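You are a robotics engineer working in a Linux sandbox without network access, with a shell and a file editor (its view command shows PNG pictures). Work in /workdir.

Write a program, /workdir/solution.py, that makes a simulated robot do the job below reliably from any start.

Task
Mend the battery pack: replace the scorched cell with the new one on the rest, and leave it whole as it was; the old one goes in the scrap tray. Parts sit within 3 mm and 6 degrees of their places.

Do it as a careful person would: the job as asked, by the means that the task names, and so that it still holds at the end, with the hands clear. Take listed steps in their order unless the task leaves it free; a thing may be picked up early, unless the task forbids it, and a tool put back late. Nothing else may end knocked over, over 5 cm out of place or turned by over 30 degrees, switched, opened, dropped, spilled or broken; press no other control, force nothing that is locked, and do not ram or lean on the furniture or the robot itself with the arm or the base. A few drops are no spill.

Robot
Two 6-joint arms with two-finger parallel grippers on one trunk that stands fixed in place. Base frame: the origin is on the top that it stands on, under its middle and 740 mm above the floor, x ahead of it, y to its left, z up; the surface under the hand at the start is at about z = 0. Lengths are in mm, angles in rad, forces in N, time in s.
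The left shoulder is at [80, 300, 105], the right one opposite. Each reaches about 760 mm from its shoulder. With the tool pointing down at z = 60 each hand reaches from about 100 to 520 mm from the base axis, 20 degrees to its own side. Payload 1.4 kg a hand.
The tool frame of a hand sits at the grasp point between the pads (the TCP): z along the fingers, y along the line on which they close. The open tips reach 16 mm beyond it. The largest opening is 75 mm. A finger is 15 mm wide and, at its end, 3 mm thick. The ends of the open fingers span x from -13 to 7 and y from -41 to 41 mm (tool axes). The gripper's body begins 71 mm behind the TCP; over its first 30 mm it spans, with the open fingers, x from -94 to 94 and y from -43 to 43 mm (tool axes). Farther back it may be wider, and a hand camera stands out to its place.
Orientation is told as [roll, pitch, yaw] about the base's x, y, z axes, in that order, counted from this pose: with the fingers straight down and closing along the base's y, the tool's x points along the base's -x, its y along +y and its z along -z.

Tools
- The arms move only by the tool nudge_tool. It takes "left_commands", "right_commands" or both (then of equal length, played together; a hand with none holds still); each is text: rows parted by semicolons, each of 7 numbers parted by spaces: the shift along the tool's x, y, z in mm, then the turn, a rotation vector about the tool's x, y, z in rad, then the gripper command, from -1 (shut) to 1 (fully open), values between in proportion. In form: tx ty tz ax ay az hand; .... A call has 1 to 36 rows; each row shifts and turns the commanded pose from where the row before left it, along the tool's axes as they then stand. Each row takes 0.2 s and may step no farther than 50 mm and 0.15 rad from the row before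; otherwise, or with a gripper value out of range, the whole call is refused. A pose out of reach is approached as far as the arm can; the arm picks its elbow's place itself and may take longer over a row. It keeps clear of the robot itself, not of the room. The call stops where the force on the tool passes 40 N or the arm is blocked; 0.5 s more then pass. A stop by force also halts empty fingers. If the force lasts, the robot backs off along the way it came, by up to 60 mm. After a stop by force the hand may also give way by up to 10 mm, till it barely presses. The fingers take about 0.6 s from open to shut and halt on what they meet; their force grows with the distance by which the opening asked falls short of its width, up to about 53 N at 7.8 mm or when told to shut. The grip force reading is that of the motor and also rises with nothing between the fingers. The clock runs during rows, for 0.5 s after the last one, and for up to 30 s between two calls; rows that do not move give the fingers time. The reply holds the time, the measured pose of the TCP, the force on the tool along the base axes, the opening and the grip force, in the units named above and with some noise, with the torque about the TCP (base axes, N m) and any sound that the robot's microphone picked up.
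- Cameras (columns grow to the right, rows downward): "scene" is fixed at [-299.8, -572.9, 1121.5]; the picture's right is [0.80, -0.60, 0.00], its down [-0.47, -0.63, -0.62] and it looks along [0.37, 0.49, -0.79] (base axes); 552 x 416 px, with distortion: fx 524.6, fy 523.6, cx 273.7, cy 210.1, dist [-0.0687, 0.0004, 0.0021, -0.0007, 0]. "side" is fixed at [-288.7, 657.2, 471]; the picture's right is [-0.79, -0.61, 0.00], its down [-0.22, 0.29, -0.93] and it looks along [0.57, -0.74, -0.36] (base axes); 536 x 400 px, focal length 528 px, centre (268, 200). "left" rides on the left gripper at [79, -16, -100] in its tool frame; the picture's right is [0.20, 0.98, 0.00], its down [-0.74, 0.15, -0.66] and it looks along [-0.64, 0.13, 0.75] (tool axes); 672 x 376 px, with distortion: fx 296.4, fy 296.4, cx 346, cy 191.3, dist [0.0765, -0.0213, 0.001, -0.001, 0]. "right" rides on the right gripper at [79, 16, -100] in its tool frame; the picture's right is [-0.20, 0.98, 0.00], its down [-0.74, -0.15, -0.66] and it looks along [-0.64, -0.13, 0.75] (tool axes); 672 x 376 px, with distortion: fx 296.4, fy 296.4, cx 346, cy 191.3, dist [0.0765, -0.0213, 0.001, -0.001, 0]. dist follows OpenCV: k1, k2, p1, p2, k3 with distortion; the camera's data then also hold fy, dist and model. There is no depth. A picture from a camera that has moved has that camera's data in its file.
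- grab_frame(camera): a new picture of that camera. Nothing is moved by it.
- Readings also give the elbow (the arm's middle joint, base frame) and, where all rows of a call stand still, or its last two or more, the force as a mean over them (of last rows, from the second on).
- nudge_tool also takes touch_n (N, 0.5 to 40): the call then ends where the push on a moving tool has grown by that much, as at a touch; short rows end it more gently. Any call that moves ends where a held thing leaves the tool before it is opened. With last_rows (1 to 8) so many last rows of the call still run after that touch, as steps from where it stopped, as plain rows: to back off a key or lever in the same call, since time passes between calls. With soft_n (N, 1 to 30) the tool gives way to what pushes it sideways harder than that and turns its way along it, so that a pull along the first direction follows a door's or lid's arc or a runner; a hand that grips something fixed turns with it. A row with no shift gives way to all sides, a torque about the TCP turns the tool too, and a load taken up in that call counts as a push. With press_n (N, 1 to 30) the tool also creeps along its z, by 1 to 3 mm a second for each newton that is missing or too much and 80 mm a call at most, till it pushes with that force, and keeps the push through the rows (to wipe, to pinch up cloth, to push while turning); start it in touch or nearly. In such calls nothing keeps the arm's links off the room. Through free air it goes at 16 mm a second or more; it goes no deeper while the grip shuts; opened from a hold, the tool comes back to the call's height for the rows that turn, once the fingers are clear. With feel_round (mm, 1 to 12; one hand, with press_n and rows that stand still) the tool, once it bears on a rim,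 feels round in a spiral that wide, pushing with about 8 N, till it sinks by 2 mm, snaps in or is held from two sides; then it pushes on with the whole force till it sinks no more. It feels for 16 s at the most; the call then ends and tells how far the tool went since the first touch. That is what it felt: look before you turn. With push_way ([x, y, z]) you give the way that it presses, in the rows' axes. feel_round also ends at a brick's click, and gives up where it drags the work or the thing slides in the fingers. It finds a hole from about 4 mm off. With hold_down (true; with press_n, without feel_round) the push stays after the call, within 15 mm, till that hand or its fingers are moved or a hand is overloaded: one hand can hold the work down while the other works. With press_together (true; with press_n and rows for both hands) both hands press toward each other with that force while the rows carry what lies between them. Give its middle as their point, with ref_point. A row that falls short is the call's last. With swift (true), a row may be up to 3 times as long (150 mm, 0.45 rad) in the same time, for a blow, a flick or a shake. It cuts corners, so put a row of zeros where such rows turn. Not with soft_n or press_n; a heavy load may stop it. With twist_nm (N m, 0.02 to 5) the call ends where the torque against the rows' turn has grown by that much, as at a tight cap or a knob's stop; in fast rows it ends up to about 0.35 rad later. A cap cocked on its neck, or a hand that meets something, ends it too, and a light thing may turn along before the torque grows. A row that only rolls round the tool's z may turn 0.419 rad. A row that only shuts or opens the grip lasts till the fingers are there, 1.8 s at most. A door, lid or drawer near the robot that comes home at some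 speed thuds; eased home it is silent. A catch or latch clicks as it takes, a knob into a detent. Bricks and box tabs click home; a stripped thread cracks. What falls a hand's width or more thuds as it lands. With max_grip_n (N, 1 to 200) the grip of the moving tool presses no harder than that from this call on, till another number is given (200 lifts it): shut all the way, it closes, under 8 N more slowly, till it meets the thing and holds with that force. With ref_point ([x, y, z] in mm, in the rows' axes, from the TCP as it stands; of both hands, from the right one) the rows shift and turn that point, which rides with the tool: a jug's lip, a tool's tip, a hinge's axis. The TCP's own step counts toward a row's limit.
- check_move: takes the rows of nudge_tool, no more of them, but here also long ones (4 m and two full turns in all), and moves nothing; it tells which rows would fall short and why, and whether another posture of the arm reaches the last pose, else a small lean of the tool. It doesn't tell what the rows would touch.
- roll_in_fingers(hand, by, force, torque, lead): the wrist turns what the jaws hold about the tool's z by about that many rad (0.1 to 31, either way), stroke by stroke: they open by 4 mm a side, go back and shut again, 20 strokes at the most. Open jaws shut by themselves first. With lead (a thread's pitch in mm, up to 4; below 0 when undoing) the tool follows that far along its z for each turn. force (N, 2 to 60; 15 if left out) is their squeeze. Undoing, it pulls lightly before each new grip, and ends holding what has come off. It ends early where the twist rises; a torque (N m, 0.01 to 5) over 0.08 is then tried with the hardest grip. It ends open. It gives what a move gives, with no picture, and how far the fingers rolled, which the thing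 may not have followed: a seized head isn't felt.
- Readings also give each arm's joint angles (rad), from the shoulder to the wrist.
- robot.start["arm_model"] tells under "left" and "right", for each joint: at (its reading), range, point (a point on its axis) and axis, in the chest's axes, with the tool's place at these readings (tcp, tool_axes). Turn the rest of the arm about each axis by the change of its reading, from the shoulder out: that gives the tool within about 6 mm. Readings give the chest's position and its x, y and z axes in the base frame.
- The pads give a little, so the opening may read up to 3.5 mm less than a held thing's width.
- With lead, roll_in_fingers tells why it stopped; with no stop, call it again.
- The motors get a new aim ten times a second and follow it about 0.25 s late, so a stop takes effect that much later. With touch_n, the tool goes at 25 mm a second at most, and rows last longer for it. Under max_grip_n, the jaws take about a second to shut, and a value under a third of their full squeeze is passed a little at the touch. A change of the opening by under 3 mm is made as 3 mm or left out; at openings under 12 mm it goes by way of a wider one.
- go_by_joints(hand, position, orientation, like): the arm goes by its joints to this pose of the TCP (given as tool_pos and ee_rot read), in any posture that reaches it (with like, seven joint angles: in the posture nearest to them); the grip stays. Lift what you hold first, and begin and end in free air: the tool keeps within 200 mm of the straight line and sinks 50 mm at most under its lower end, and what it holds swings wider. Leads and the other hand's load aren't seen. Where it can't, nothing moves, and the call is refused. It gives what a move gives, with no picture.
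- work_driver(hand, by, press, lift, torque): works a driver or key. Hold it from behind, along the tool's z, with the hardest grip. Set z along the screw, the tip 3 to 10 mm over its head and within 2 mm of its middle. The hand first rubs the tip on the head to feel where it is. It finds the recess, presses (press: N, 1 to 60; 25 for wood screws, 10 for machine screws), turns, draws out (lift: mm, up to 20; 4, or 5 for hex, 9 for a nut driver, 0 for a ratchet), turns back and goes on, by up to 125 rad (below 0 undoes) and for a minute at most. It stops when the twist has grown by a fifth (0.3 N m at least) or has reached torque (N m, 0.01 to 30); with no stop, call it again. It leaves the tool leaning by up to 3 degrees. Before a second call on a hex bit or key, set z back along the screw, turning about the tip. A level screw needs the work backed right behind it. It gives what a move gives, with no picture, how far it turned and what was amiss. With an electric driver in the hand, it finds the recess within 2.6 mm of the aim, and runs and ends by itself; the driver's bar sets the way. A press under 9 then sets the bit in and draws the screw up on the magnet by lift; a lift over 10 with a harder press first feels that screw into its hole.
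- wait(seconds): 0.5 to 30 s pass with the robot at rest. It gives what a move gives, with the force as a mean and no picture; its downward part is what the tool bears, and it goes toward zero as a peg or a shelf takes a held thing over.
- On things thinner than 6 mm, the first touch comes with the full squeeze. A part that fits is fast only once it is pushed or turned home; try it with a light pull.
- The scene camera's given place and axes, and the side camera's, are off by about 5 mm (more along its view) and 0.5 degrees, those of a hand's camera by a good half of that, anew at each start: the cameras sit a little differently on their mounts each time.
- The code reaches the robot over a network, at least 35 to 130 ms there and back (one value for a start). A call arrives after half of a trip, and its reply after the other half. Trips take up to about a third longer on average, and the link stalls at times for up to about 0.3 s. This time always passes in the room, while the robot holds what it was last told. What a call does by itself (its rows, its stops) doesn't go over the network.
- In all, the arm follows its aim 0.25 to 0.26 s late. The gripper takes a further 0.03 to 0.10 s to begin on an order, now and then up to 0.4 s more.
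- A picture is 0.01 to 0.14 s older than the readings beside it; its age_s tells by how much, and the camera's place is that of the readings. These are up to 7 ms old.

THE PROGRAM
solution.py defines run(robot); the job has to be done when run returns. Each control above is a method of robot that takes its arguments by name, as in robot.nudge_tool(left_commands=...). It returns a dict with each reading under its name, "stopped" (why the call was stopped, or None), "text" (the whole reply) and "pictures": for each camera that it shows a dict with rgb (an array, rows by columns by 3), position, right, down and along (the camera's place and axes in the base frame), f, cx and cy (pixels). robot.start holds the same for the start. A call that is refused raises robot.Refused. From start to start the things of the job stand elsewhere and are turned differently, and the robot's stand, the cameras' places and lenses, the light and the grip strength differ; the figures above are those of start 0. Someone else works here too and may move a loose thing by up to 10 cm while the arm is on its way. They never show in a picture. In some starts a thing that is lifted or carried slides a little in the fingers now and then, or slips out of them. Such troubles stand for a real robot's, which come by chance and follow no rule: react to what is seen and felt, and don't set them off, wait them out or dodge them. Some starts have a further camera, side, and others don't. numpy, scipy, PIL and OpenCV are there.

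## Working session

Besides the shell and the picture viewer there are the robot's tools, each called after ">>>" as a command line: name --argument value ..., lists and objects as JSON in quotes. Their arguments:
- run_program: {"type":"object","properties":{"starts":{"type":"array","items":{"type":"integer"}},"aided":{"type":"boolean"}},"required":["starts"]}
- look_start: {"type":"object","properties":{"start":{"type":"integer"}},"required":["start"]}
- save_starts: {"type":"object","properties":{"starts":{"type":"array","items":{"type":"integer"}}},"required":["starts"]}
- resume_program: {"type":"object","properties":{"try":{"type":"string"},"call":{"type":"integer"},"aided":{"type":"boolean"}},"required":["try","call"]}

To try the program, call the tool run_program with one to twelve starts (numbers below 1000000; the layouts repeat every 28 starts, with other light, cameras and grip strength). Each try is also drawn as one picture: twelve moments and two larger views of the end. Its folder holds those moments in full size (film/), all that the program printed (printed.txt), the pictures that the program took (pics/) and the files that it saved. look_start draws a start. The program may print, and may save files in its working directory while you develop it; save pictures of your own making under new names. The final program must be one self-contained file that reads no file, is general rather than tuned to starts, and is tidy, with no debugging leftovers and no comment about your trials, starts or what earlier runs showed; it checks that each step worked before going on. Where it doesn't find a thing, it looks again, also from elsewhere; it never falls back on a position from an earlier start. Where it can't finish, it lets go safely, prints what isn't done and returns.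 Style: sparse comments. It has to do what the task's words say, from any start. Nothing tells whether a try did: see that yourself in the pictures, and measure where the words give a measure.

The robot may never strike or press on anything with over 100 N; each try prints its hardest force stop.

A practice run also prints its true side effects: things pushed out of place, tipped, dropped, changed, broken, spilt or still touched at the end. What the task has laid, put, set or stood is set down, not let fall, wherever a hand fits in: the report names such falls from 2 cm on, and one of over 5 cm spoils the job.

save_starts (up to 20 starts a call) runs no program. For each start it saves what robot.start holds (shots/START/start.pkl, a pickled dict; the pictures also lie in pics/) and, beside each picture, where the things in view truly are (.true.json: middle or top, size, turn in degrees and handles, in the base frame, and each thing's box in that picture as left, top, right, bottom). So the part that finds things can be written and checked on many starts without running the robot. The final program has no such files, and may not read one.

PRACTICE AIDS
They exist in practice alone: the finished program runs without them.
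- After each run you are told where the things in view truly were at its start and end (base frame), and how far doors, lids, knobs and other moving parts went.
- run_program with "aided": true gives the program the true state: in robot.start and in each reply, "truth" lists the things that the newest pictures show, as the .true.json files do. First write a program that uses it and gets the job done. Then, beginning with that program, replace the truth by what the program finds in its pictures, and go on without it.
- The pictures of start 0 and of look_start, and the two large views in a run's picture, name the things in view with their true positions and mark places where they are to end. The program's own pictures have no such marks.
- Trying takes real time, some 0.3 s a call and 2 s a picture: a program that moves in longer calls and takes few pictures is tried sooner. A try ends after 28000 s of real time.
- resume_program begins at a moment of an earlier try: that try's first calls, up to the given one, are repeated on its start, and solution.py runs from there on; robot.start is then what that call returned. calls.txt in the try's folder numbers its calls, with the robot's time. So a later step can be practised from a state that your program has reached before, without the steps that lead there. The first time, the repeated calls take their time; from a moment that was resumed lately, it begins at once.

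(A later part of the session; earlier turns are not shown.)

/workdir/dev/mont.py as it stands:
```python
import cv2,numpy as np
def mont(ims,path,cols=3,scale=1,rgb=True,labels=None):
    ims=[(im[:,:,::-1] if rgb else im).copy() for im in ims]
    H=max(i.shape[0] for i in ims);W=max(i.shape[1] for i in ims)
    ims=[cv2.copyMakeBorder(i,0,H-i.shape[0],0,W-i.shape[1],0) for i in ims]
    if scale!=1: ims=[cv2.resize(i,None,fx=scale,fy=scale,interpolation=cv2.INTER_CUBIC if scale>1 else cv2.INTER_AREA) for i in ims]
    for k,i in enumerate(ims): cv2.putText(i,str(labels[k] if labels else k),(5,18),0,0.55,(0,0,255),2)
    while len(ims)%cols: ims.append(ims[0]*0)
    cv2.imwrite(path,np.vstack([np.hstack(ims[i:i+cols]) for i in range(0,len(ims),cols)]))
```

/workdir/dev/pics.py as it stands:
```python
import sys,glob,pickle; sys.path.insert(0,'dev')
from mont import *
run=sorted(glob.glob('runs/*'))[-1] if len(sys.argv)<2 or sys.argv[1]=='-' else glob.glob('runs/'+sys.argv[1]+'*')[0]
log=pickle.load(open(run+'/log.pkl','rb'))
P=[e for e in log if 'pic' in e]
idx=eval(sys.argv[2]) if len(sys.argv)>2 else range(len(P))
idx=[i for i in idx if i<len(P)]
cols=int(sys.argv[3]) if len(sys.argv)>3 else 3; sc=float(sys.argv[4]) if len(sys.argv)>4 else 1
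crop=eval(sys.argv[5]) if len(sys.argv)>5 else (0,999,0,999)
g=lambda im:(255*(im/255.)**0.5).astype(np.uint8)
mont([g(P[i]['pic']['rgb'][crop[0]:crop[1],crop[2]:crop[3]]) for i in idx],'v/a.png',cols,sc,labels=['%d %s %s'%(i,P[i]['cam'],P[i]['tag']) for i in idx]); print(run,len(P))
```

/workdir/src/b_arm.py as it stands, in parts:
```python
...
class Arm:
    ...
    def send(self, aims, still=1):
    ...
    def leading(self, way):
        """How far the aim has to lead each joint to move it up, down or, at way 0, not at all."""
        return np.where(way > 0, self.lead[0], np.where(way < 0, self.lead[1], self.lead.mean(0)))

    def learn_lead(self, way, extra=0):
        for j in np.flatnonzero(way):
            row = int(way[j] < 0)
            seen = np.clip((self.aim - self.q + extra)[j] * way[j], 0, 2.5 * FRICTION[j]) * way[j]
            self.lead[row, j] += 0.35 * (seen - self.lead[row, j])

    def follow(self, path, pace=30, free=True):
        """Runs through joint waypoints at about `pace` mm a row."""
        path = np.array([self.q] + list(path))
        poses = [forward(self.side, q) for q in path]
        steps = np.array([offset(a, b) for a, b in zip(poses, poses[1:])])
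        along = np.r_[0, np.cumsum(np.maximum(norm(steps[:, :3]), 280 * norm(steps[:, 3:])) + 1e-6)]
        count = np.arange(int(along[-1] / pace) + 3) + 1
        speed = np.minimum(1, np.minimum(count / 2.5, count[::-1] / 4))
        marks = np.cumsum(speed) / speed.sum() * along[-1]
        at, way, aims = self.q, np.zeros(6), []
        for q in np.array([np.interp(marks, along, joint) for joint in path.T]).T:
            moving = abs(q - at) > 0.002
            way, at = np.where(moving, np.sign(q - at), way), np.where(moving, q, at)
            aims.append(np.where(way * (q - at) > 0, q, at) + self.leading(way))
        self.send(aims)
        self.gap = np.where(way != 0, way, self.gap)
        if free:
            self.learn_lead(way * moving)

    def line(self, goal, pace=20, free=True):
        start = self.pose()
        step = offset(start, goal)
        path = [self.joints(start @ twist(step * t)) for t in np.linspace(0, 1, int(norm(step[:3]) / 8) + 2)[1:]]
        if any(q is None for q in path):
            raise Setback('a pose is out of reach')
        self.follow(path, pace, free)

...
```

>>> run_program --starts '[14,21,7,23,12,11,20]' --aided true

```text
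start 14: the program ran to its end; ended at 65 s after 26 calls; force stops 0; side effects: none; picture: runs/026_start14/film.png
truly, at the start (base frame, mm): battery shell middle [280.0, -103.0, 8.0], turned -13.0 degrees; cell middle [150.0, 136.0, 9.0], turned 162.0 degrees; battery lid middle [278.0, -110.0, 15.0], turned -13.0 degrees; lid clip middle [177.0, -86.0, 15.0], turned -13.0 degrees; lid clip middle [380.0, -133.0, 15.0], turned -13.0 degrees; scrap tray top [473.0, -271.0, 4.0], turned -24.0 degrees; scrap tray middle [473.0, -271.0, 14.0], turned -24.0 degrees; leaflet middle [454.0, 53.0, 133.0], turned -42.0 degrees; rest middle [78.0, 92.0, 7.0], turned -45.0 degrees
truly, at the end (base frame, mm): battery shell middle [280.0, -103.0, 8.0], turned -13.0 degrees; cell middle [150.0, 136.0, 9.0], turned 162.0 degrees; battery lid middle [278.0, -110.0, 15.0], turned -13.0 degrees; lid clip middle [177.0, -86.0, 15.0], turned -13.0 degrees; lid clip middle [380.0, -133.0, 15.0], turned -13.0 degrees; scrap tray top [473.0, -271.0, 4.0], turned -24.0 degrees; leaflet middle [454.0, 53.0, 133.0], turned -42.0 degrees; scrap tray middle [473.0, -271.0, 14.0], turned -24.0 degrees; rest middle [78.0, 92.0, 7.0], turned -45.0 degrees
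reset [ 0.17  0.1  -0.04 -0.11  0.09  0.06] q [-171.28 -167.52 -263.42 1504.07  -51.08 -175.72]
left [-2.81  4.51 -1.71 -2.02 -3.75  0.94] aim-q [ -9.81 -17.49   0.27 -20.02  16.25  13.94]
left [-3.36  4.61 -1.88 -0.08  0.32  1.45] aim-q [-11.35 -15.81 -20.88 -18.08  19.01  14.78]
left [-0.15  5.36 -0.95  0.38 -0.   -1.73] aim-q [ -9.31 -13.44 -19.95 -17.65  18.8   12.11]
reset [ 0.82  0.   -0.01 -0.01  0.02  0.22] q [   9.81  442.98 -281.08 1413.68   18.98   19.51]
right [  2.89  -7.44 -12.22  -1.06   2.27  -0.28] aim-q [  9.89 -29.44   6.78  16.94 -17.73 -13.28]
right [-1.27  2.85  1.05  1.02  3.8  -0.82] aim-q [  6.74 -21.76 -17.95  19.02 -16.2  -13.82]
right [  2.53  11.49 -18.75   4.55   0.58   1.58] aim-q [ 10.09 -12.12   0.25  22.55 -19.42 -11.42]

start 21: the program ran to its end; ended at 67 s after 26 calls; force stops 0; side effects: none; picture: runs/026_start21/film.png
truly, at the start (base frame, mm): battery shell middle [376.0, 57.0, 8.0], turned 174.0 degrees; cell middle [653.0, -138.0, 9.0], turned -141.0 degrees; battery lid middle [377.0, 64.0, 15.0], turned 174.0 degrees; lid clip middle [480.0, 52.0, 15.0], turned 174.0 degrees; lid clip middle [274.0, 75.0, 15.0], turned 174.0 degrees; scrap tray top [350.0, -98.0, 4.0], turned 155.0 degrees; leaflet middle [558.0, -295.0, 133.0], turned 179.0 degrees; scrap tray middle [350.0, -98.0, 14.0], turned 155.0 degrees
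truly, at the end (base frame, mm): battery shell middle [376.0, 57.0, 8.0], turned 174.0 degrees; cell middle [653.0, -138.0, 9.0], turned -141.0 degrees; battery lid middle [377.0, 64.0, 15.0], turned 174.0 degrees; lid clip middle [480.0, 52.0, 15.0], turned 174.0 degrees; lid clip middle [274.0, 75.0, 15.0], turned 174.0 degrees; scrap tray top [350.0, -98.0, 4.0], turned 155.0 degrees; scrap tray middle [350.0, -98.0, 14.0], turned 155.0 degrees; leaflet middle [558.0, -295.0, 133.0], turned 179.0 degrees
reset [-0.46  0.2  -0.03 -0.19 -0.2  -0.17] q [ -10.62  442.95 -317.69 1443.17  -21.02  -15.95]
left [ 0.19 -2.34 -5.18  4.9  -2.77  0.45] aim-q [ -6.81 -24.34  13.82  22.9   17.23  13.45]
left [-4.75  2.68 -3.51  4.22  0.43 -3.09] aim-q [-11.68 -20.15  15.49  22.22  20.43   9.91]
left [ -1.96   7.71  -1.86   1.54   0.12 -11.84] aim-q [-10.56 -14.18  15.91  19.54  20.12   1.16]
reset [ 0.42 -0.23 -0.06 -0.3   0.2  -0.11] q [  12.66 -171.68 -274.6  1502.51   18.02   18.79]
right [-3.14  7.46  6.65 -0.62  5.77 -2.89] aim-q [  3.86 -14.54   5.27 -18.62 -14.23 -15.89]
right [ 1.46 -4.23 -0.98 -4.59 -1.52  0.5 ] aim-q [  7.36 -23.62  18.02 -22.59  -1.89 -12.5 ]
right [-4.92  6.78  4.75 -2.74  7.24 -3.05] aim-q [  1.49 -14.09   3.88 -20.74 -12.76 -16.05]

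start 7: the program ran to its end; ended at 66 s after 26 calls; force stops 0; side effects: none; picture: runs/026_start7/film.png
truly, at the start (base frame, mm): battery shell middle [374.0, 198.0, 8.0], turned -173.0 degrees; cell middle [617.0, 374.0, 9.0], turned -77.0 degrees; battery lid middle [374.0, 204.0, 15.0], turned -173.0 degrees; lid clip middle [477.0, 216.0, 15.0], turned -173.0 degrees; lid clip middle [270.0, 192.0, 15.0], turned -173.0 degrees; scrap tray top [152.0, 39.0, 4.0], turned 167.0 degrees; rest middle [516.0, 346.0, 7.0], turned -135.0 degrees; leaflet middle [533.0, -3.0, 133.0], turned -138.0 degrees; scrap tray middle [152.0, 39.0, 14.0], turned 167.0 degrees; red keycap middle [633.0, 600.0, 12.0], turned -135.0 degrees
truly, at the end (base frame, mm): battery shell middle [374.0, 198.0, 8.0], turned -173.0 degrees; cell middle [617.0, 374.0, 9.0], turned -77.0 degrees; battery lid middle [374.0, 204.0, 15.0], turned -173.0 degrees; lid clip middle [477.0, 216.0, 15.0], turned -173.0 degrees; lid clip middle [270.0, 192.0, 15.0], turned -173.0 degrees; scrap tray top [152.0, 39.0, 4.0], turned 167.0 degrees; scrap tray middle [152.0, 39.0, 14.0], turned 167.0 degrees; rest middle [516.0, 346.0, 7.0], turned -135.0 degrees; leaflet middle [533.0, -3.0, 133.0], turned -138.0 degrees
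reset [-0.46  0.07 -0.12 -0.12 -0.2  -0.18] q [ -12.09  432.96 -252.68 1386.17  -17.61  -17.03]
left [-3.41 -9.33  4.08  0.63 -8.67 -3.23] aim-q [-10.41 -31.33 -14.92  18.63  11.33   9.77]
left [ -1.29   2.03 -11.15  -0.45   8.64  -1.81] aim-q [ -9.49 -23.24 -10.04  17.77 -11.36  -3.69]
left [-0.11  5.52  8.07  2.81 -5.19 -9.71] aim-q [ -8.75 -19.03 -10.93  20.87  14.81   3.29]
reset [-0.5  -0.27 -0.11 -0.39  0.1   0.37] q [ 194.75   64.92  181.74 1316.34   17.88  183.48]
right [ 0.39  1.67 -5.85  9.56  5.66 -5.97] aim-q [  7.39 -20.33 -24.85  27.56 -14.34 -18.97]
right [-1.48  0.18  4.68  0.55 -3.8  -6.79] aim-q [  5.66 -21.23 -16.37  21.9   -3.11 -21.88]
right [-2.52  7.28  5.7  -0.44  3.52 -2.2 ] aim-q [  4.1  -14.07 -13.71  21.1  -14.5  -19.67]

start 23: the program ran to its end; ended at 66 s after 26 calls; force stops 0; side effects: none; picture: runs/026_start23/film.png
truly, at the start (base frame, mm): battery shell middle [301.0, -60.0, 8.0], turned -157.0 degrees; cell middle [409.0, 142.0, 15.0], turned 110.0 degrees; battery lid middle [298.0, -54.0, 15.0], turned -157.0 degrees; lid clip middle [394.0, -14.0, 15.0], turned -157.0 degrees; lid clip middle [202.0, -94.0, 15.0], turned -157.0 degrees; scrap tray top [250.0, -239.0, 4.0], turned 1.0 degrees; switch plate middle [400.0, 430.0, 16.0], turned -90.0 degrees; orange keycap middle [281.0, 372.0, 12.0], turned -90.0 degrees; thumb nut middle [340.0, 430.0, 12.0], turned 0.0 degrees; keycap board middle [315.0, 430.0, 7.0], turned -90.0 degrees; scrap tray middle [250.0, -239.0, 14.0], turned 1.0 degrees; purple keycap middle [281.0, 430.0, 12.0], turned -90.0 degrees; rest middle [397.0, 107.0, 7.0], turned -69.0 degrees; leaflet middle [592.0, -186.0, 133.0], turned -91.0 degrees; red keycap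 middle [223.0, 372.0, 12.0], turned -90.0 degrees; blue keycap middle [223.0, 430.0, 12.0], turned -90.0 degrees
truly, at the end (base frame, mm): battery shell middle [301.0, -60.0, 8.0], turned -157.0 degrees; cell middle [409.0, 142.0, 15.0], turned 110.0 degrees; battery lid middle [298.0, -54.0, 15.0], turned -157.0 degrees; lid clip middle [394.0, -14.0, 15.0], turned -157.0 degrees; lid clip middle [202.0, -94.0, 15.0], turned -157.0 degrees; scrap tray top [250.0, -239.0, 4.0], turned 1.0 degrees; orange keycap middle [281.0, 372.0, 12.0], turned -90.0 degrees; scrap tray middle [250.0, -239.0, 14.0], turned 1.0 degrees; red keycap middle [223.0, 372.0, 12.0], turned -90.0 degrees; rest middle [397.0, 107.0, 7.0], turned -69.0 degrees; purple keycap middle [281.0, 430.0, 12.0], turned -90.0 degrees; thumb nut middle [340.0, 430.0, 12.0], turned 0.0 degrees; blue keycap middle [223.0, 430.0, 12.0], turned -90.0 degrees; keycap board middle [315.0, 430.0, 7.0], turned -90.0 degrees; switch plate middle [400.0, 430.0, 16.0], turned -90.0 degrees; green keycap middle [281.0, 488.0, 12.0], turned -90.0 degrees
reset [-1.57  0.07 -0.13 -0.13  0.19  0.16] q [ -12.05  433.14 -219.72 1356.21  -20.78  -15.74]
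left [-1.46 -7.1   9.94 -3.38 -0.78 -1.65] aim-q [ -8.46 -29.1   -9.06  14.62  19.22  11.35]
left [-0.51  0.3  21.03  1.39 -3.12 -1.02] aim-q [ -8.02 -24.18   2.03  18.2   16.88  11.98]
left [-0.04  7.73 17.39  1.66 -3.28 -2.14] aim-q [ -7.73 -16.65  16.48  18.96  16.72  10.86]
reset [ 0.46  0.   -0.   -0.01  0.2   0.17] q [  10.65  443.16 -282.44 1410.14   17.87   17.24]
right [  0.18  -7.52 -10.15   1.4    3.8    0.01] aim-q [  7.18 -29.52   8.85  19.4  -16.2  -12.99]
right [ 5.78  4.9  -2.61  6.93 -3.86  3.77] aim-q [ 12.84 -19.73 -21.61  24.93  -2.31  -9.23]
right [ -0.88   6.66 -17.15   3.42   4.98   1.97] aim-q [  8.2  -16.26   1.85  23.85 -15.02 -11.03]

start 12: the program ran to its end; ended at 66 s after 26 calls; force stops 0; side effects: none; picture: runs/026_start12/film.png
truly, at the start (base frame, mm): battery shell middle [417.0, -17.0, 8.0], turned -119.0 degrees; cell middle [518.0, 329.0, 9.0], turned -139.0 degrees; battery lid middle [411.0, -14.0, 15.0], turned -119.0 degrees; lid clip middle [462.0, 77.0, 15.0], turned -119.0 degrees; lid clip middle [361.0, -105.0, 15.0], turned -119.0 degrees; scrap tray top [388.0, -283.0, 4.0], turned -65.0 degrees; scrap tray middle [388.0, -283.0, 14.0], turned -65.0 degrees; rest middle [370.0, 260.0, 7.0], turned -90.0 degrees; switch plate middle [450.0, 580.0, 16.0], turned -90.0 degrees; keycap board middle [365.0, 580.0, 7.0], turned -90.0 degrees; leaflet middle [635.0, -27.0, 133.0], turned -92.0 degrees
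truly, at the end (base frame, mm): battery shell middle [417.0, -17.0, 8.0], turned -119.0 degrees; cell middle [518.0, 329.0, 9.0], turned -139.0 degrees; battery lid middle [411.0, -14.0, 15.0], turned -119.0 degrees; lid clip middle [462.0, 77.0, 15.0], turned -119.0 degrees; lid clip middle [361.0, -105.0, 15.0], turned -119.0 degrees; scrap tray top [388.0, -283.0, 4.0], turned -65.0 degrees; rest middle [370.0, 260.0, 7.0], turned -90.0 degrees; scrap tray middle [388.0, -283.0, 14.0], turned -65.0 degrees; red keycap middle [273.0, 522.0, 12.0], turned -90.0 degrees
reset [-1.44  0.   -0.01 -0.02  0.25 -1.79] q [ -13.93  435.74 -222.05 1358.1   -20.84  -20.98]
left [-1.08 -4.58  9.44  0.15 -0.56  1.67] aim-q [ -8.08 -26.58  -9.56  18.15  19.44  14.67]
left [-0.9   2.68 19.69  3.28 -1.99  7.42] aim-q [ -8.28 -20.93   0.69  21.34  18.01  20.42]
left [-3.38 13.73 14.66  3.02 -1.6  -3.1 ] aim-q [-11.08  -8.93  14.16  22.23  18.4   12.49]
reset [ 0.08  0.07 -0.11 -0.12  1.51  0.03] q [   8.79  448.63 -281.04 1409.99   24.36   17.21]
right [ 2.05 -4.6  -1.88  4.61 -0.92  6.74] aim-q [  9.05 -26.6   17.12  22.61 -20.92  -6.26]
right [-1.63 10.28  4.93  7.57  0.79 -5.46] aim-q [  6.08 -13.33   3.5   25.57 -19.53  -7.04]
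right [ -0.14  11.71 -10.52   4.96   3.19   2.07] aim-q [  7.    -8.31   8.48  25.61 -16.85 -10.93]

start 11: the program ran to its end; ended at 66 s after 26 calls; force stops 0; side effects: none; picture: runs/026_start11/film.png
truly, at the start (base frame, mm): battery shell middle [415.0, 174.0, 8.0], turned -66.0 degrees; cell middle [189.0, 244.0, 9.0], turned 92.0 degrees; battery lid middle [409.0, 172.0, 15.0], turned -66.0 degrees; lid clip middle [366.0, 266.0, 15.0], turned -66.0 degrees; lid clip middle [452.0, 77.0, 15.0], turned -66.0 degrees; scrap tray top [454.0, -89.0, 4.0], turned -103.0 degrees; rest middle [370.0, 460.0, 7.0], turned -90.0 degrees; leaflet middle [629.0, 238.0, 133.0], turned -90.0 degrees; scrap tray middle [454.0, -89.0, 14.0], turned -103.0 degrees; orange keycap middle [331.0, 722.0, 12.0], turned -90.0 degrees
truly, at the end (base frame, mm): battery shell middle [415.0, 174.0, 8.0], turned -66.0 degrees; cell middle [189.0, 244.0, 9.0], turned 92.0 degrees; battery lid middle [409.0, 172.0, 15.0], turned -66.0 degrees; lid clip middle [366.0, 266.0, 15.0], turned -66.0 degrees; lid clip middle [452.0, 77.0, 15.0], turned -66.0 degrees; scrap tray top [454.0, -89.0, 4.0], turned -103.0 degrees; scrap tray middle [454.0, -89.0, 14.0], turned -103.0 degrees; rest middle [370.0, 460.0, 7.0], turned -90.0 degrees; leaflet middle [629.0, 238.0, 133.0], turned -90.0 degrees
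reset [-0.62 -0.35  0.35 -1.51 -0.26 -0.23] q [ -11.99  431.42 -235.05 1372.34  -17.56  -20.99]
left [-1.67 -8.79  6.28 -3.64 -5.59  2.12] aim-q [ -8.67 -30.79 -12.72  14.36  14.41  15.12]
left [-0.7  -3.53  0.36  0.24  3.77  5.37] aim-q [ -8.29 -28.6  -16.44  16.97   4.09  18.37]
left [-3.4  11.55  1.43  2.82 -6.84  0.24] aim-q [-11.23 -14.76 -15.37  19.63  13.16  15.12]
reset [ 1.34  0.1   0.21 -0.74 -0.1   0.33] q [  11.42  446.68 -283.1  1413.92   17.64   20.78]
right [ 3.12 -1.1  -7.29 -1.5   5.35  0.37] aim-q [ 10.12 -23.1   11.71  16.5  -14.65 -12.63]
right [ 0.55 -1.52 17.56 -5.38 -1.67 -0.52] aim-q [  8.64 -23.91  -1.44  12.62  -1.73 -13.52]
right [-0.81 -0.24  4.01 -6.82  5.29 -3.26] aim-q [  7.47 -23.16  23.01  11.18 -14.71 -16.26]

start 20: the program ran to its end; ended at 67 s after 26 calls; force stops 0; side effects: none; picture: runs/026_start20/film.png
truly, at the start (base frame, mm): battery shell middle [482.0, 85.0, 8.0], turned -91.0 degrees; cell middle [253.0, 189.0, 12.0], turned 0.0 degrees; battery lid middle [475.0, 85.0, 15.0], turned -91.0 degrees; lid clip middle [478.0, 189.0, 15.0], turned -91.0 degrees; lid clip middle [473.0, -19.0, 15.0], turned -91.0 degrees; scrap tray top [236.0, -136.0, 4.0], turned -137.0 degrees; orange keycap middle [331.0, 422.0, 12.0], turned -90.0 degrees; red keycap middle [273.0, 422.0, 12.0], turned -90.0 degrees; rest middle [290.0, 152.0, 7.0], turned -109.0 degrees; thumb nut middle [390.0, 480.0, 12.0], turned 0.0 degrees; switch plate middle [450.0, 480.0, 16.0], turned -90.0 degrees; keycap board middle [365.0, 480.0, 7.0], turned -90.0 degrees; purple keycap middle [331.0, 480.0, 12.0], turned -90.0 degrees; blue keycap middle [273.0, 480.0, 12.0], turned -90.0 degrees; scrap tray middle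 [236.0, -136.0, 14.0], turned -137.0 degrees; yellow keycap middle [273.0, 538.0, 12.0], turned -90.0 degrees
truly, at the end (base frame, mm): battery shell middle [482.0, 85.0, 8.0], turned -91.0 degrees; cell middle [253.0, 189.0, 12.0], turned 0.0 degrees; battery lid middle [475.0, 85.0, 15.0], turned -91.0 degrees; lid clip middle [478.0, 189.0, 15.0], turned -91.0 degrees; lid clip middle [473.0, -19.0, 15.0], turned -91.0 degrees; scrap tray top [236.0, -136.0, 4.0], turned -137.0 degrees; rest middle [290.0, 152.0, 7.0], turned -109.0 degrees; scrap tray middle [236.0, -136.0, 14.0], turned -137.0 degrees; red keycap middle [273.0, 422.0, 12.0], turned -90.0 degrees; orange keycap middle [331.0, 422.0, 12.0], turned -90.0 degrees; blue keycap middle [273.0, 480.0, 12.0], turned -90.0 degrees; purple keycap middle [331.0, 480.0, 12.0], turned -90.0 degrees; keycap board middle [365.0, 480.0, 7.0], turned -90.0 degrees; yellow keycap middle [273.0, 538.0, 12.0], turned -90.0 degrees; leaflet middle [634.0, -94.0, 133.0], turned -87.0 degrees
reset [-1.19  0.07 -0.12 -0.13  0.17 -0.27] q [ -11.92  435.74 -241.14 1372.07  -20.99  -17.56]
left [ 0.46 -8.69 15.4  -2.44 -2.92  0.15] aim-q [ -6.54 -30.69  -3.6   15.56  17.08  13.15]
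left [-1.01  2.92 -4.12  1.55 -3.57  0.29] aim-q [ -7.85 -22.13  14.88  18.7   16.43  13.29]
left [ 1.83  9.97 17.66  6.58 -6.62  1.93] aim-q [ -5.37 -14.05   4.05  24.27  13.38  14.93]
reset [ 1.28  0.06 -0.12 -0.13  0.21 -0.27] q [  11.62  444.84 -280.93 1415.11   18.73   18.86]
right [ 3.08 -6.35 -1.58 -3.38  4.25  1.23] aim-q [ 10.08 -28.35  17.42  14.62 -15.75 -11.77]
right [ 4.64 -3.25 10.01 -0.14 -7.96  0.67] aim-q [ 12.72 -27.47   8.31  17.86  -6.59 -12.33]
right [-5.26  6.26 -3.47 -1.4   6.91 -1.98] aim-q [  4.44 -19.1   15.53  16.6  -13.09 -14.98]
```

```bash
cd /workdir; python3 - <<'E'
s=open('src/b_arm.py').read()
a=s.index("        at, way, aims = self.q, np.zeros(6), []"); b=s.index("    def line(")
s=s[:a]+"""        stops = np.array([np.interp(marks, along, joint) for joint in path.T]).T
        rates = np.diff(stops, axis=0, prepend=[self.q])
        ways = np.clip(rates / (0.08 * abs(rates).max(1, keepdims=True) + 1e-4), -1, 1)
        self.send(stops + self.leading(ways))
        way = np.trunc(ways[-1])
        self.gap = np.where(way != 0, way, self.gap)
        if free and along[-1] > 10:
            self.learn_lead(way)

"""+s[b:]
s=s.replace("""        return np.where(way > 0, self.lead[0], np.where(way < 0, self.lead[1], self.lead.mean(0)))""","""        return self.lead.mean(0) + way * (self.lead[0] - self.lead[1]) / 2""")
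open('src/b_arm.py','w').write(s)
E
python3 dev/pics.py 026_start14 "range(2,10)" 4 0.6
```

```text
runs/026_start14 10
```

View /workdir/v/a.png

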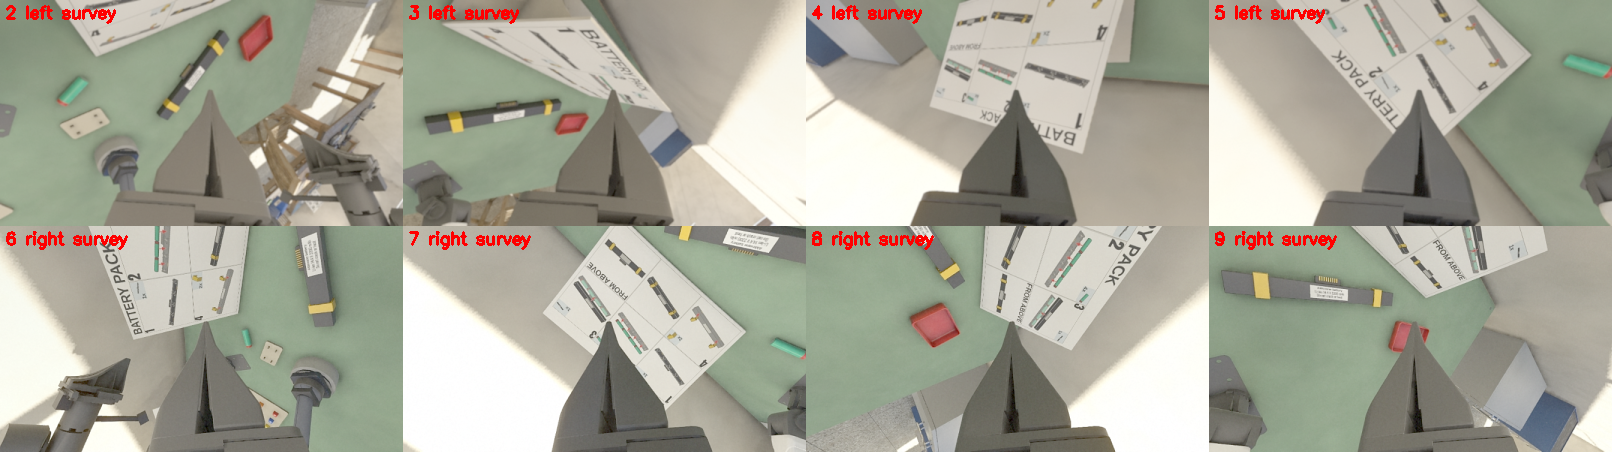

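```bash
cd /workdir; ls; ls src dev runs; cat src/a_base.py
```

```text
dev
pics
runs
shots
solution.py
src
start0
truth.txt
v
dev:
data.py
e1.py
e10.py
e11.py
e12.py
e13.py
e14.py
e15.py
e2.py
e3.py
e4.py
e5.py
e6.py
e7.py
e8.py
e9.py
exp.py
f1.py
f2.py
f3.py
id1.py
id2.py
id3.py
k1.py
kin.py
lib0.py
mont.py
pics.py
plot.py
sph.py
t1.pkl
t1.py
t2.pkl
t2.py
t3.py
t4.py
truth.py
vis0.py

runs:
003_start3
004_start1
005_start1
006_start1
007_start1
008_start1
009_start1
010_start1
011_start1
012_start1
013_start1
014_start1
015_start1
016_start1
017_start1
018_start1
019_start1
020_start1
021_start1
022_start1
022_start24
023_start1
025_start1
026_start11
026_start12
026_start14
026_start20
026_start21
026_start23
026_start7

src:
a_base.py
b_arm.py
"""Replaces the scorched cell of a battery pack, using both arms and their hand cameras."""
import itertools

import cv2
import numpy as np
from scipy import ndimage
from scipy.spatial.transform import Rotation

X, Y, Z = 0, 1, 2


class Setback(Exception):
    """A step did not work, but may be tried again."""


# ---------------------------------------------------------------- geometry

def shift(x=0.0, y=0.0, z=0.0):
    T = np.eye(4)
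    T[:3, 3] = x, y, z
    return T


def turn(axis, angle):
    T = np.eye(4)
    i, j = (axis + 1) % 3, (axis + 2) % 3
    T[i, i] = T[j, j] = np.cos(angle)
    T[j, i] = np.sin(angle)
    T[i, j] = -T[j, i]
    return T


def inverse(T):
    out = np.eye(4)
    out[:3, :3] = T[:3, :3].T
    out[:3, 3] = -T[:3, 3] @ T[:3, :3]
    return out


def apply(T, points):
    return np.asarray(points) @ T[:3, :3].T + T[:3, 3]


def twist(v):
    T = shift(*v[:3])
    T[:3, :3] = cv2.Rodrigues(np.array(v[3:], float))[0]
    return T


def offset(A, B):
    """The shift and rotation vector that lead from pose A to pose B, in A's axes."""
    D = inverse(A) @ B
    return np.r_[D[:3, 3], Rotation.from_matrix(D[:3, :3]).as_rotvec()]


def raised(T, height):
    return shift(z=height) @ T


def heading(T):
    return np.arctan2(T[1, 0], T[0, 0])


def norm(v):
    return np.linalg.norm(v, axis=-1)


# ---------------------------------------------------------------- kinematics

DOWN = turn(Y, np.pi)
TO_TOOL = shift(166.3, 0, -44) @ turn(Y, np.pi / 2)
AXES = Z, Y, Y, Y, Z, X
LINKS = [shift(20), shift(z=264), shift(245, 0, 60), shift(74), shift()]
LOWER = np.array([-2.3, -1.53, -1.53, -1.53, -1.53, -2.05])
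UPPER = np.array([2.3, 2.05, 1.48, 1.53, 1.53, 2.05])


def chain(side, q):
    """The frames of the six joints and of the tool."""
    frames = [shift(60, 300 * side, 105) @ turn(Z, q[0])]
    for link, axis, angle in zip(LINKS, AXES[1:], q[1:]):
        frames.append(frames[-1] @ link @ turn(axis, angle))
    return frames + [frames[-1] @ TO_TOOL]


def forward(side, q):
    return chain(side, q)[-1]


def jacobian(side, q, point=(0, 0, 0)):
    frames = chain(side, q)
    axes = np.array([F[:3, axis] for F, axis in zip(frames, AXES)])
    levers = apply(frames[-1], point) - [F[:3, 3] for F in frames[:6]]
    return np.vstack([np.cross(axes, levers).T, axes.T])


def backward(side, T):
    wrist = T @ inverse(TO_TOOL)
    w = wrist[:3, 3] - [60, 300 * side, 105]
    swing = np.arctan2(w[1], w[0])
    M = turn(Z, -swing) @ wrist
    pitch = np.arctan2(-M[2, 0], M[0, 0])
    out, up = np.hypot(w[0], w[1]) - 20 - 74 * np.cos(pitch), w[2] + 74 * np.sin(pitch)
    reach = np.hypot(out, up)
    cosine = (264 ** 2 + reach ** 2 - 245 ** 2 - 60 ** 2) / (2 * 264 * reach)
    if abs(cosine) > 1:
        return None
    shoulder = np.arctan2(out, up) - np.arccos(cosine)
    forearm = np.arctan2(264 * np.cos(shoulder) - up, out - 264 * np.sin(shoulder)) + np.arctan2(60, 245)
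    return np.array([swing, shoulder, forearm - shoulder, pitch - forearm,
                     np.arcsin(np.clip(M[1, 0], -1, 1)), np.arctan2(-M[1, 2], M[1, 1])])


def joint_room(q):
    return min((q - LOWER).min(), (UPPER - q).min())
```

```bash
cd /workdir; cat src/b_arm.py; cat dev/e15.py
```

```text
# ---------------------------------------------------------------- moving a soft arm

STIFFNESS = np.array([80, 80, 80, 10, 10, 10]) * 1e3
FRICTION = np.array([7, 22, 19, 18, 20, 13]) * 1e-3
BACKLASH = np.array([2.7, 0.5, 0.0, 1.0, 2.0, 2.0]) * 1e-3
# An arm's calibration: joint offsets, posture-bound joint errors, backlash, base pose, camera mount.
OFFSETS, DRIFT, SLACK, BASE, MOUNT = (slice(i, i + 6) for i in range(0, 30, 6))
CALIBRATION_SPREAD = np.r_[[0.02] * 3, [0.06] * 3, np.array([1.2, 1.5, 1.5, 4, 3, 2]) * 1e-3, [8e-4] * 6,
                           [5] * 3, [0.012] * 3, [2] * 3, [0.006] * 3]
JOINT_SETS = [list(s) for n in range(1, 7) for s in itertools.combinations(range(6), n)]


def read_pose(reply, name):
    roll, pitch, yaw = reply[name + '_ee_rot']
    return shift(*reply[name + '_tool_pos']) @ turn(Z, yaw) @ turn(Y, pitch) @ turn(X, roll) @ DOWN


class Arm:
    def __init__(self, robot, name, side):
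        self.robot, self.name, self.side = robot, name, side
        self.calibration = np.zeros(30)
        self.lead = np.array([FRICTION, -FRICTION])
        self.gap = np.zeros(6)
        self.q = self.aim = self.read_joints(robot.start)
        self.width = self.opening = robot.start[name + '_gripper_width']
        self.sounds = ''
        picture = robot.start['pictures'][name]
        u, _, v = np.linalg.svd(np.array([picture[k] for k in ('right', 'down', 'along')]).T)
        camera = shift(*picture['position'])
        camera[:3, :3] = u @ v
        self.mount = inverse(forward(side, self.q)) @ camera

    def read_joints(self, reply):
        r, s = reply[self.name + '_joint angles'], self.side
        q = np.array([-s * r[0], r[1], r[3] - np.pi / 2, r[4], s * (r[5] - np.pi / 2), -s * r[6]])
        T = forward(s, q)
        weights = np.repeat([1 / 0.15, 1 / 0.001], 3)
        error = (offset(T, read_pose(reply, self.name)).reshape(2, 3) @ T[:3, :3].T).ravel() * weights
        J = jacobian(s, q) * weights[:, None]
        return q + np.linalg.solve(J.T @ J + np.eye(6) / 0.0006 ** 2, J.T @ error)

    def refresh(self, reply):
        q = self.read_joints(reply)
        self.gap = np.clip(self.gap + (q - self.q) / BACKLASH.max(), -1, 1)
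        self.q, self.width = q, reply[self.name + '_gripper_width']
        self.sounds += str(reply.get('heard') or '')

    def bias(self, gap=None, change=0):
        c = self.calibration + change
        return c[OFFSETS] + c[DRIFT] - (BACKLASH + c[SLACK]) * (self.gap if gap is None else gap)

    def pose(self, q=None, gap=None, change=0):
        """Where the tool truly is at the joint readings q."""
        base = twist((self.calibration + change)[BASE])
        return base @ forward(self.side, (self.q if q is None else q) + self.bias(gap, change))

    def joints(self, T):
        """The joint readings that put the tool at T, or None."""
        q = backward(self.side, inverse(twist(self.calibration[BASE])) @ T)
        return None if q is None else q - self.bias()

    def send(self, aims, still=1):
        rows, grip = [], np.clip(self.opening / 37.5 - 1, -1, 1)
        for aim in aims:
            aim = np.clip(aim, LOWER, UPPER)
            step = offset(forward(self.side, self.aim), forward(self.side, aim))
            count = int(max(norm(step[:3]) / 42, norm(step[3:]) / 0.13)) + 1
            poses = [forward(self.side, q) for q in np.linspace(self.aim, aim, count + 1)]
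            rows += [offset(a, b) for a, b in zip(poses, poses[1:])]
            self.aim = aim
        rows += [np.zeros(6)] * still
        for i in range(0, len(rows), 36):
            text = '; '.join(' '.join('%.5f' % v for v in (*row, grip)) for row in rows[i:i + 36])
            reply = self.robot.nudge_tool(**{self.name + '_commands': text})
            self.refresh(reply)
            if reply['stopped'] or 'out of reach' in reply['text']:
                self.aim = self.q
                raise Setback('the %s arm was held up' % self.name)

    def reset_aim(self):
        """Makes the robot's commanded pose known again; needs free air."""
        T = forward(self.side, np.clip(self.q, LOWER, UPPER))
        angles = Rotation.from_matrix((T @ DOWN)[:3, :3]).as_euler('xyz')
        try:
            self.refresh(self.robot.go_by_joints(hand=self.name, position=T[:3, 3].tolist(),
                                                 orientation=angles.tolist()))
            self.aim = backward(self.side, T)
        except self.robot.Refused:
            self.aim = self.q

    def grip(self, opening):
        self.opening = opening
        self.send([], still=3)

    def leading(self, way):
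        """How far the aim has to lead each joint to move it up, down or, at way 0, not at all."""
        return self.lead.mean(0) + way * (self.lead[0] - self.lead[1]) / 2

    def learn_lead(self, way, extra=0):
        for j in np.flatnonzero(way):
            row = int(way[j] < 0)
            seen = np.clip((self.aim - self.q + extra)[j] * way[j], 0, 2.5 * FRICTION[j]) * way[j]
            self.lead[row, j] += 0.35 * (seen - self.lead[row, j])

    def follow(self, path, pace=30, free=True):
        """Runs through joint waypoints at about `pace` mm a row."""
        path = np.array([self.q] + list(path))
        poses = [forward(self.side, q) for q in path]
        steps = np.array([offset(a, b) for a, b in zip(poses, poses[1:])])
        along = np.r_[0, np.cumsum(np.maximum(norm(steps[:, :3]), 280 * norm(steps[:, 3:])) + 1e-6)]
        count = np.arange(int(along[-1] / pace) + 3) + 1
        speed = np.minimum(1, np.minimum(count / 2.5, count[::-1] / 4))
        marks = np.cumsum(speed) / speed.sum() * along[-1]
        stops = np.array([np.interp(marks, along, joint) for joint in path.T]).T
        rates = np.diff(stops, axis=0, prepend=[self.q])
        ways = np.clip(rates / (0.08 * abs(rates).max(1, keepdims=True) + 1e-4), -1, 1)
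        self.send(stops + self.leading(ways))
        way = np.trunc(ways[-1])
        self.gap = np.where(way != 0, way, self.gap)
        if free and along[-1] > 10:
            self.learn_lead(way)

    def line(self, goal, pace=20, free=True):
        start = self.pose()
        step = offset(start, goal)
        path = [self.joints(start @ twist(step * t)) for t in np.linspace(0, 1, int(norm(step[:3]) / 8) + 2)[1:]]
        if any(q is None for q in path):
            raise Setback('a pose is out of reach')
        self.follow(path, pace, free)

    def settle(self, goal, tolerance, points=((0, 0, 0),), tries=5):
        """Trims single joints till the given tool points are in place; the others rest on their friction."""
        def error():
            T = self.pose()
            spin = T[:3, :3] @ offset(T, goal)[3:]
            return (apply(goal, points) - apply(T, points)) * [1, 1, 0.4], spin * 25

        for _ in range(tries):
            gaps, spin = error()
            if max(norm(gaps).max(), norm(spin)) < tolerance:
                return True
            blocks = [jacobian(self.side, self.q + self.bias(), p) for p in points]
            J = np.vstack([b[:3] * [[1], [1], [0.4]] for b in blocks] + [blocks[0][3:] * 25])
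            wanted = np.r_[gaps.ravel(), spin]
            options = []
            for chosen in JOINT_SETS:
                step = np.zeros(6)
                step[chosen] = np.linalg.lstsq(J[:, chosen], wanted, rcond=None)[0]
                noise = np.sum((J[:, chosen] * 0.0007) ** 2) + np.sum((J * step * 0.12) ** 2)
                options.append((np.sum((wanted - J @ step) ** 2) + noise, step))
            step = min(options, key=lambda option: option[0])[1]
            way, before = np.sign(step), self.q
            step += abs(way) * (way - self.gap) * (BACKLASH + self.calibration[SLACK])
            self.send([self.q + step + self.leading(way) - way * 0.001])
            self.learn_lead(way, way * 0.002 * (way * (self.q - before) < 0.0007))
        gaps, spin = error()
        return max(norm(gaps).max(), norm(spin)) < tolerance

    def dip(self, depth, rows=3):
        """Goes down by the shoulder alone, which is more repeatable than a move of all joints."""
        way = np.eye(6)[1]
        step = way * depth / -jacobian(self.side, self.q)[2, 1]
        self.send([self.q + self.leading(way) + step * t for t in np.linspace(0, 1, rows + 1)])

    def pushing(self, q, force):
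        """The aim at which the tool, held up at q, pushes upward with that force."""
        give = jacobian(self.side, q)[2] * force / STIFFNESS
        return q + self.leading(0) + give + 0.5 * FRICTION * np.clip(give / 0.02, -1, 1)

    def push(self, force, q=None, rows=3):
        self.send(np.linspace(self.aim, self.pushing(self.q if q is None else q, force), rows + 1)[1:])


import pickle
SURVEY=[(-.65,-.15,1.95),(-.65,.25,1.0),(-.65,0,-1.0),(-.65,0.1,-1.9)]
def run(robot):
    np.set_printoptions(precision=2,suppress=True,linewidth=200)
    arms=[Arm(robot,'left',1),Arm(robot,'right',-1)]; LOG=[]
    def pic(a,tag,g=None):
        g=g or robot.grab_frame(camera=a.name)
        LOG.append(dict(pic=g['pictures'][a.name],cam=a.name,tag=tag,r={k:v for k,v in g.items() if k!='pictures'},q=[b.q for b in arms],gap=[b.gap for b in arms],w=[b.width for b in arms]))
    def top(a,a1,a5,a6): return np.array([a1*a.side,-.25,-.27,1.48,a5*a.side,a6*a.side])
    try:
        for a in arms:
            pic(a,'start',robot.start)
        for a in arms:
            q0=a.q; a.reset_aim(); a.opening=0; print('reset',(a.q-q0)*1e3,'q',a.q*1e3)
            T=a.pose(); 
            up=[a.joints(raised(T,z)) for z in (0,)]
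            q0=a.q
            for t in (.3,.6,1):
                g=q0+(top(a,-.25,0,0)-q0)*t; a.follow([g]); print(a.name,(g-a.q)*1e3,'aim-q',(a.aim-a.q)*1e3)
        for a in arms:
            for v in SURVEY:
                a.follow([top(a,*v)],40); pic(a,'survey')
            a.follow([top(a,-.25,0,0)],40)
        a=arms[0]
        if abs(robot.start['left_tool_pos'][0]-400)<10 and abs(robot.start['right_tool_pos'][0]-400)<10 and robot.start['left_tool_pos'][2]>1190:
            rng=np.random.default_rng(0)
            for i in range(6):
                G=shift(*([300,120,80]+rng.uniform(-40,40,3)*[1,1,.3]))@turn(Z,rng.uniform(-1.5,.5))@DOWN
                a.follow([a.joints(G)]); P=[(148,0,0),(-148,0,0)]; out=[]
                for k in range(12):
                    out.append(norm((apply(G,P)-apply(a.pose(),P))*[1,1,.4]).max())
                    if a.settle(G,.6,P,1): break
                out.append(norm((apply(G,P)-apply(a.pose(),P))*[1,1,.4]).max())
                q=a.q;a.dip(15); print('settle',np.array(out),'dip',(a.q-q)*1e3)
            print(a.lead*1e3)
    finally: pickle.dump(LOG,open('log.pkl','wb'))
```

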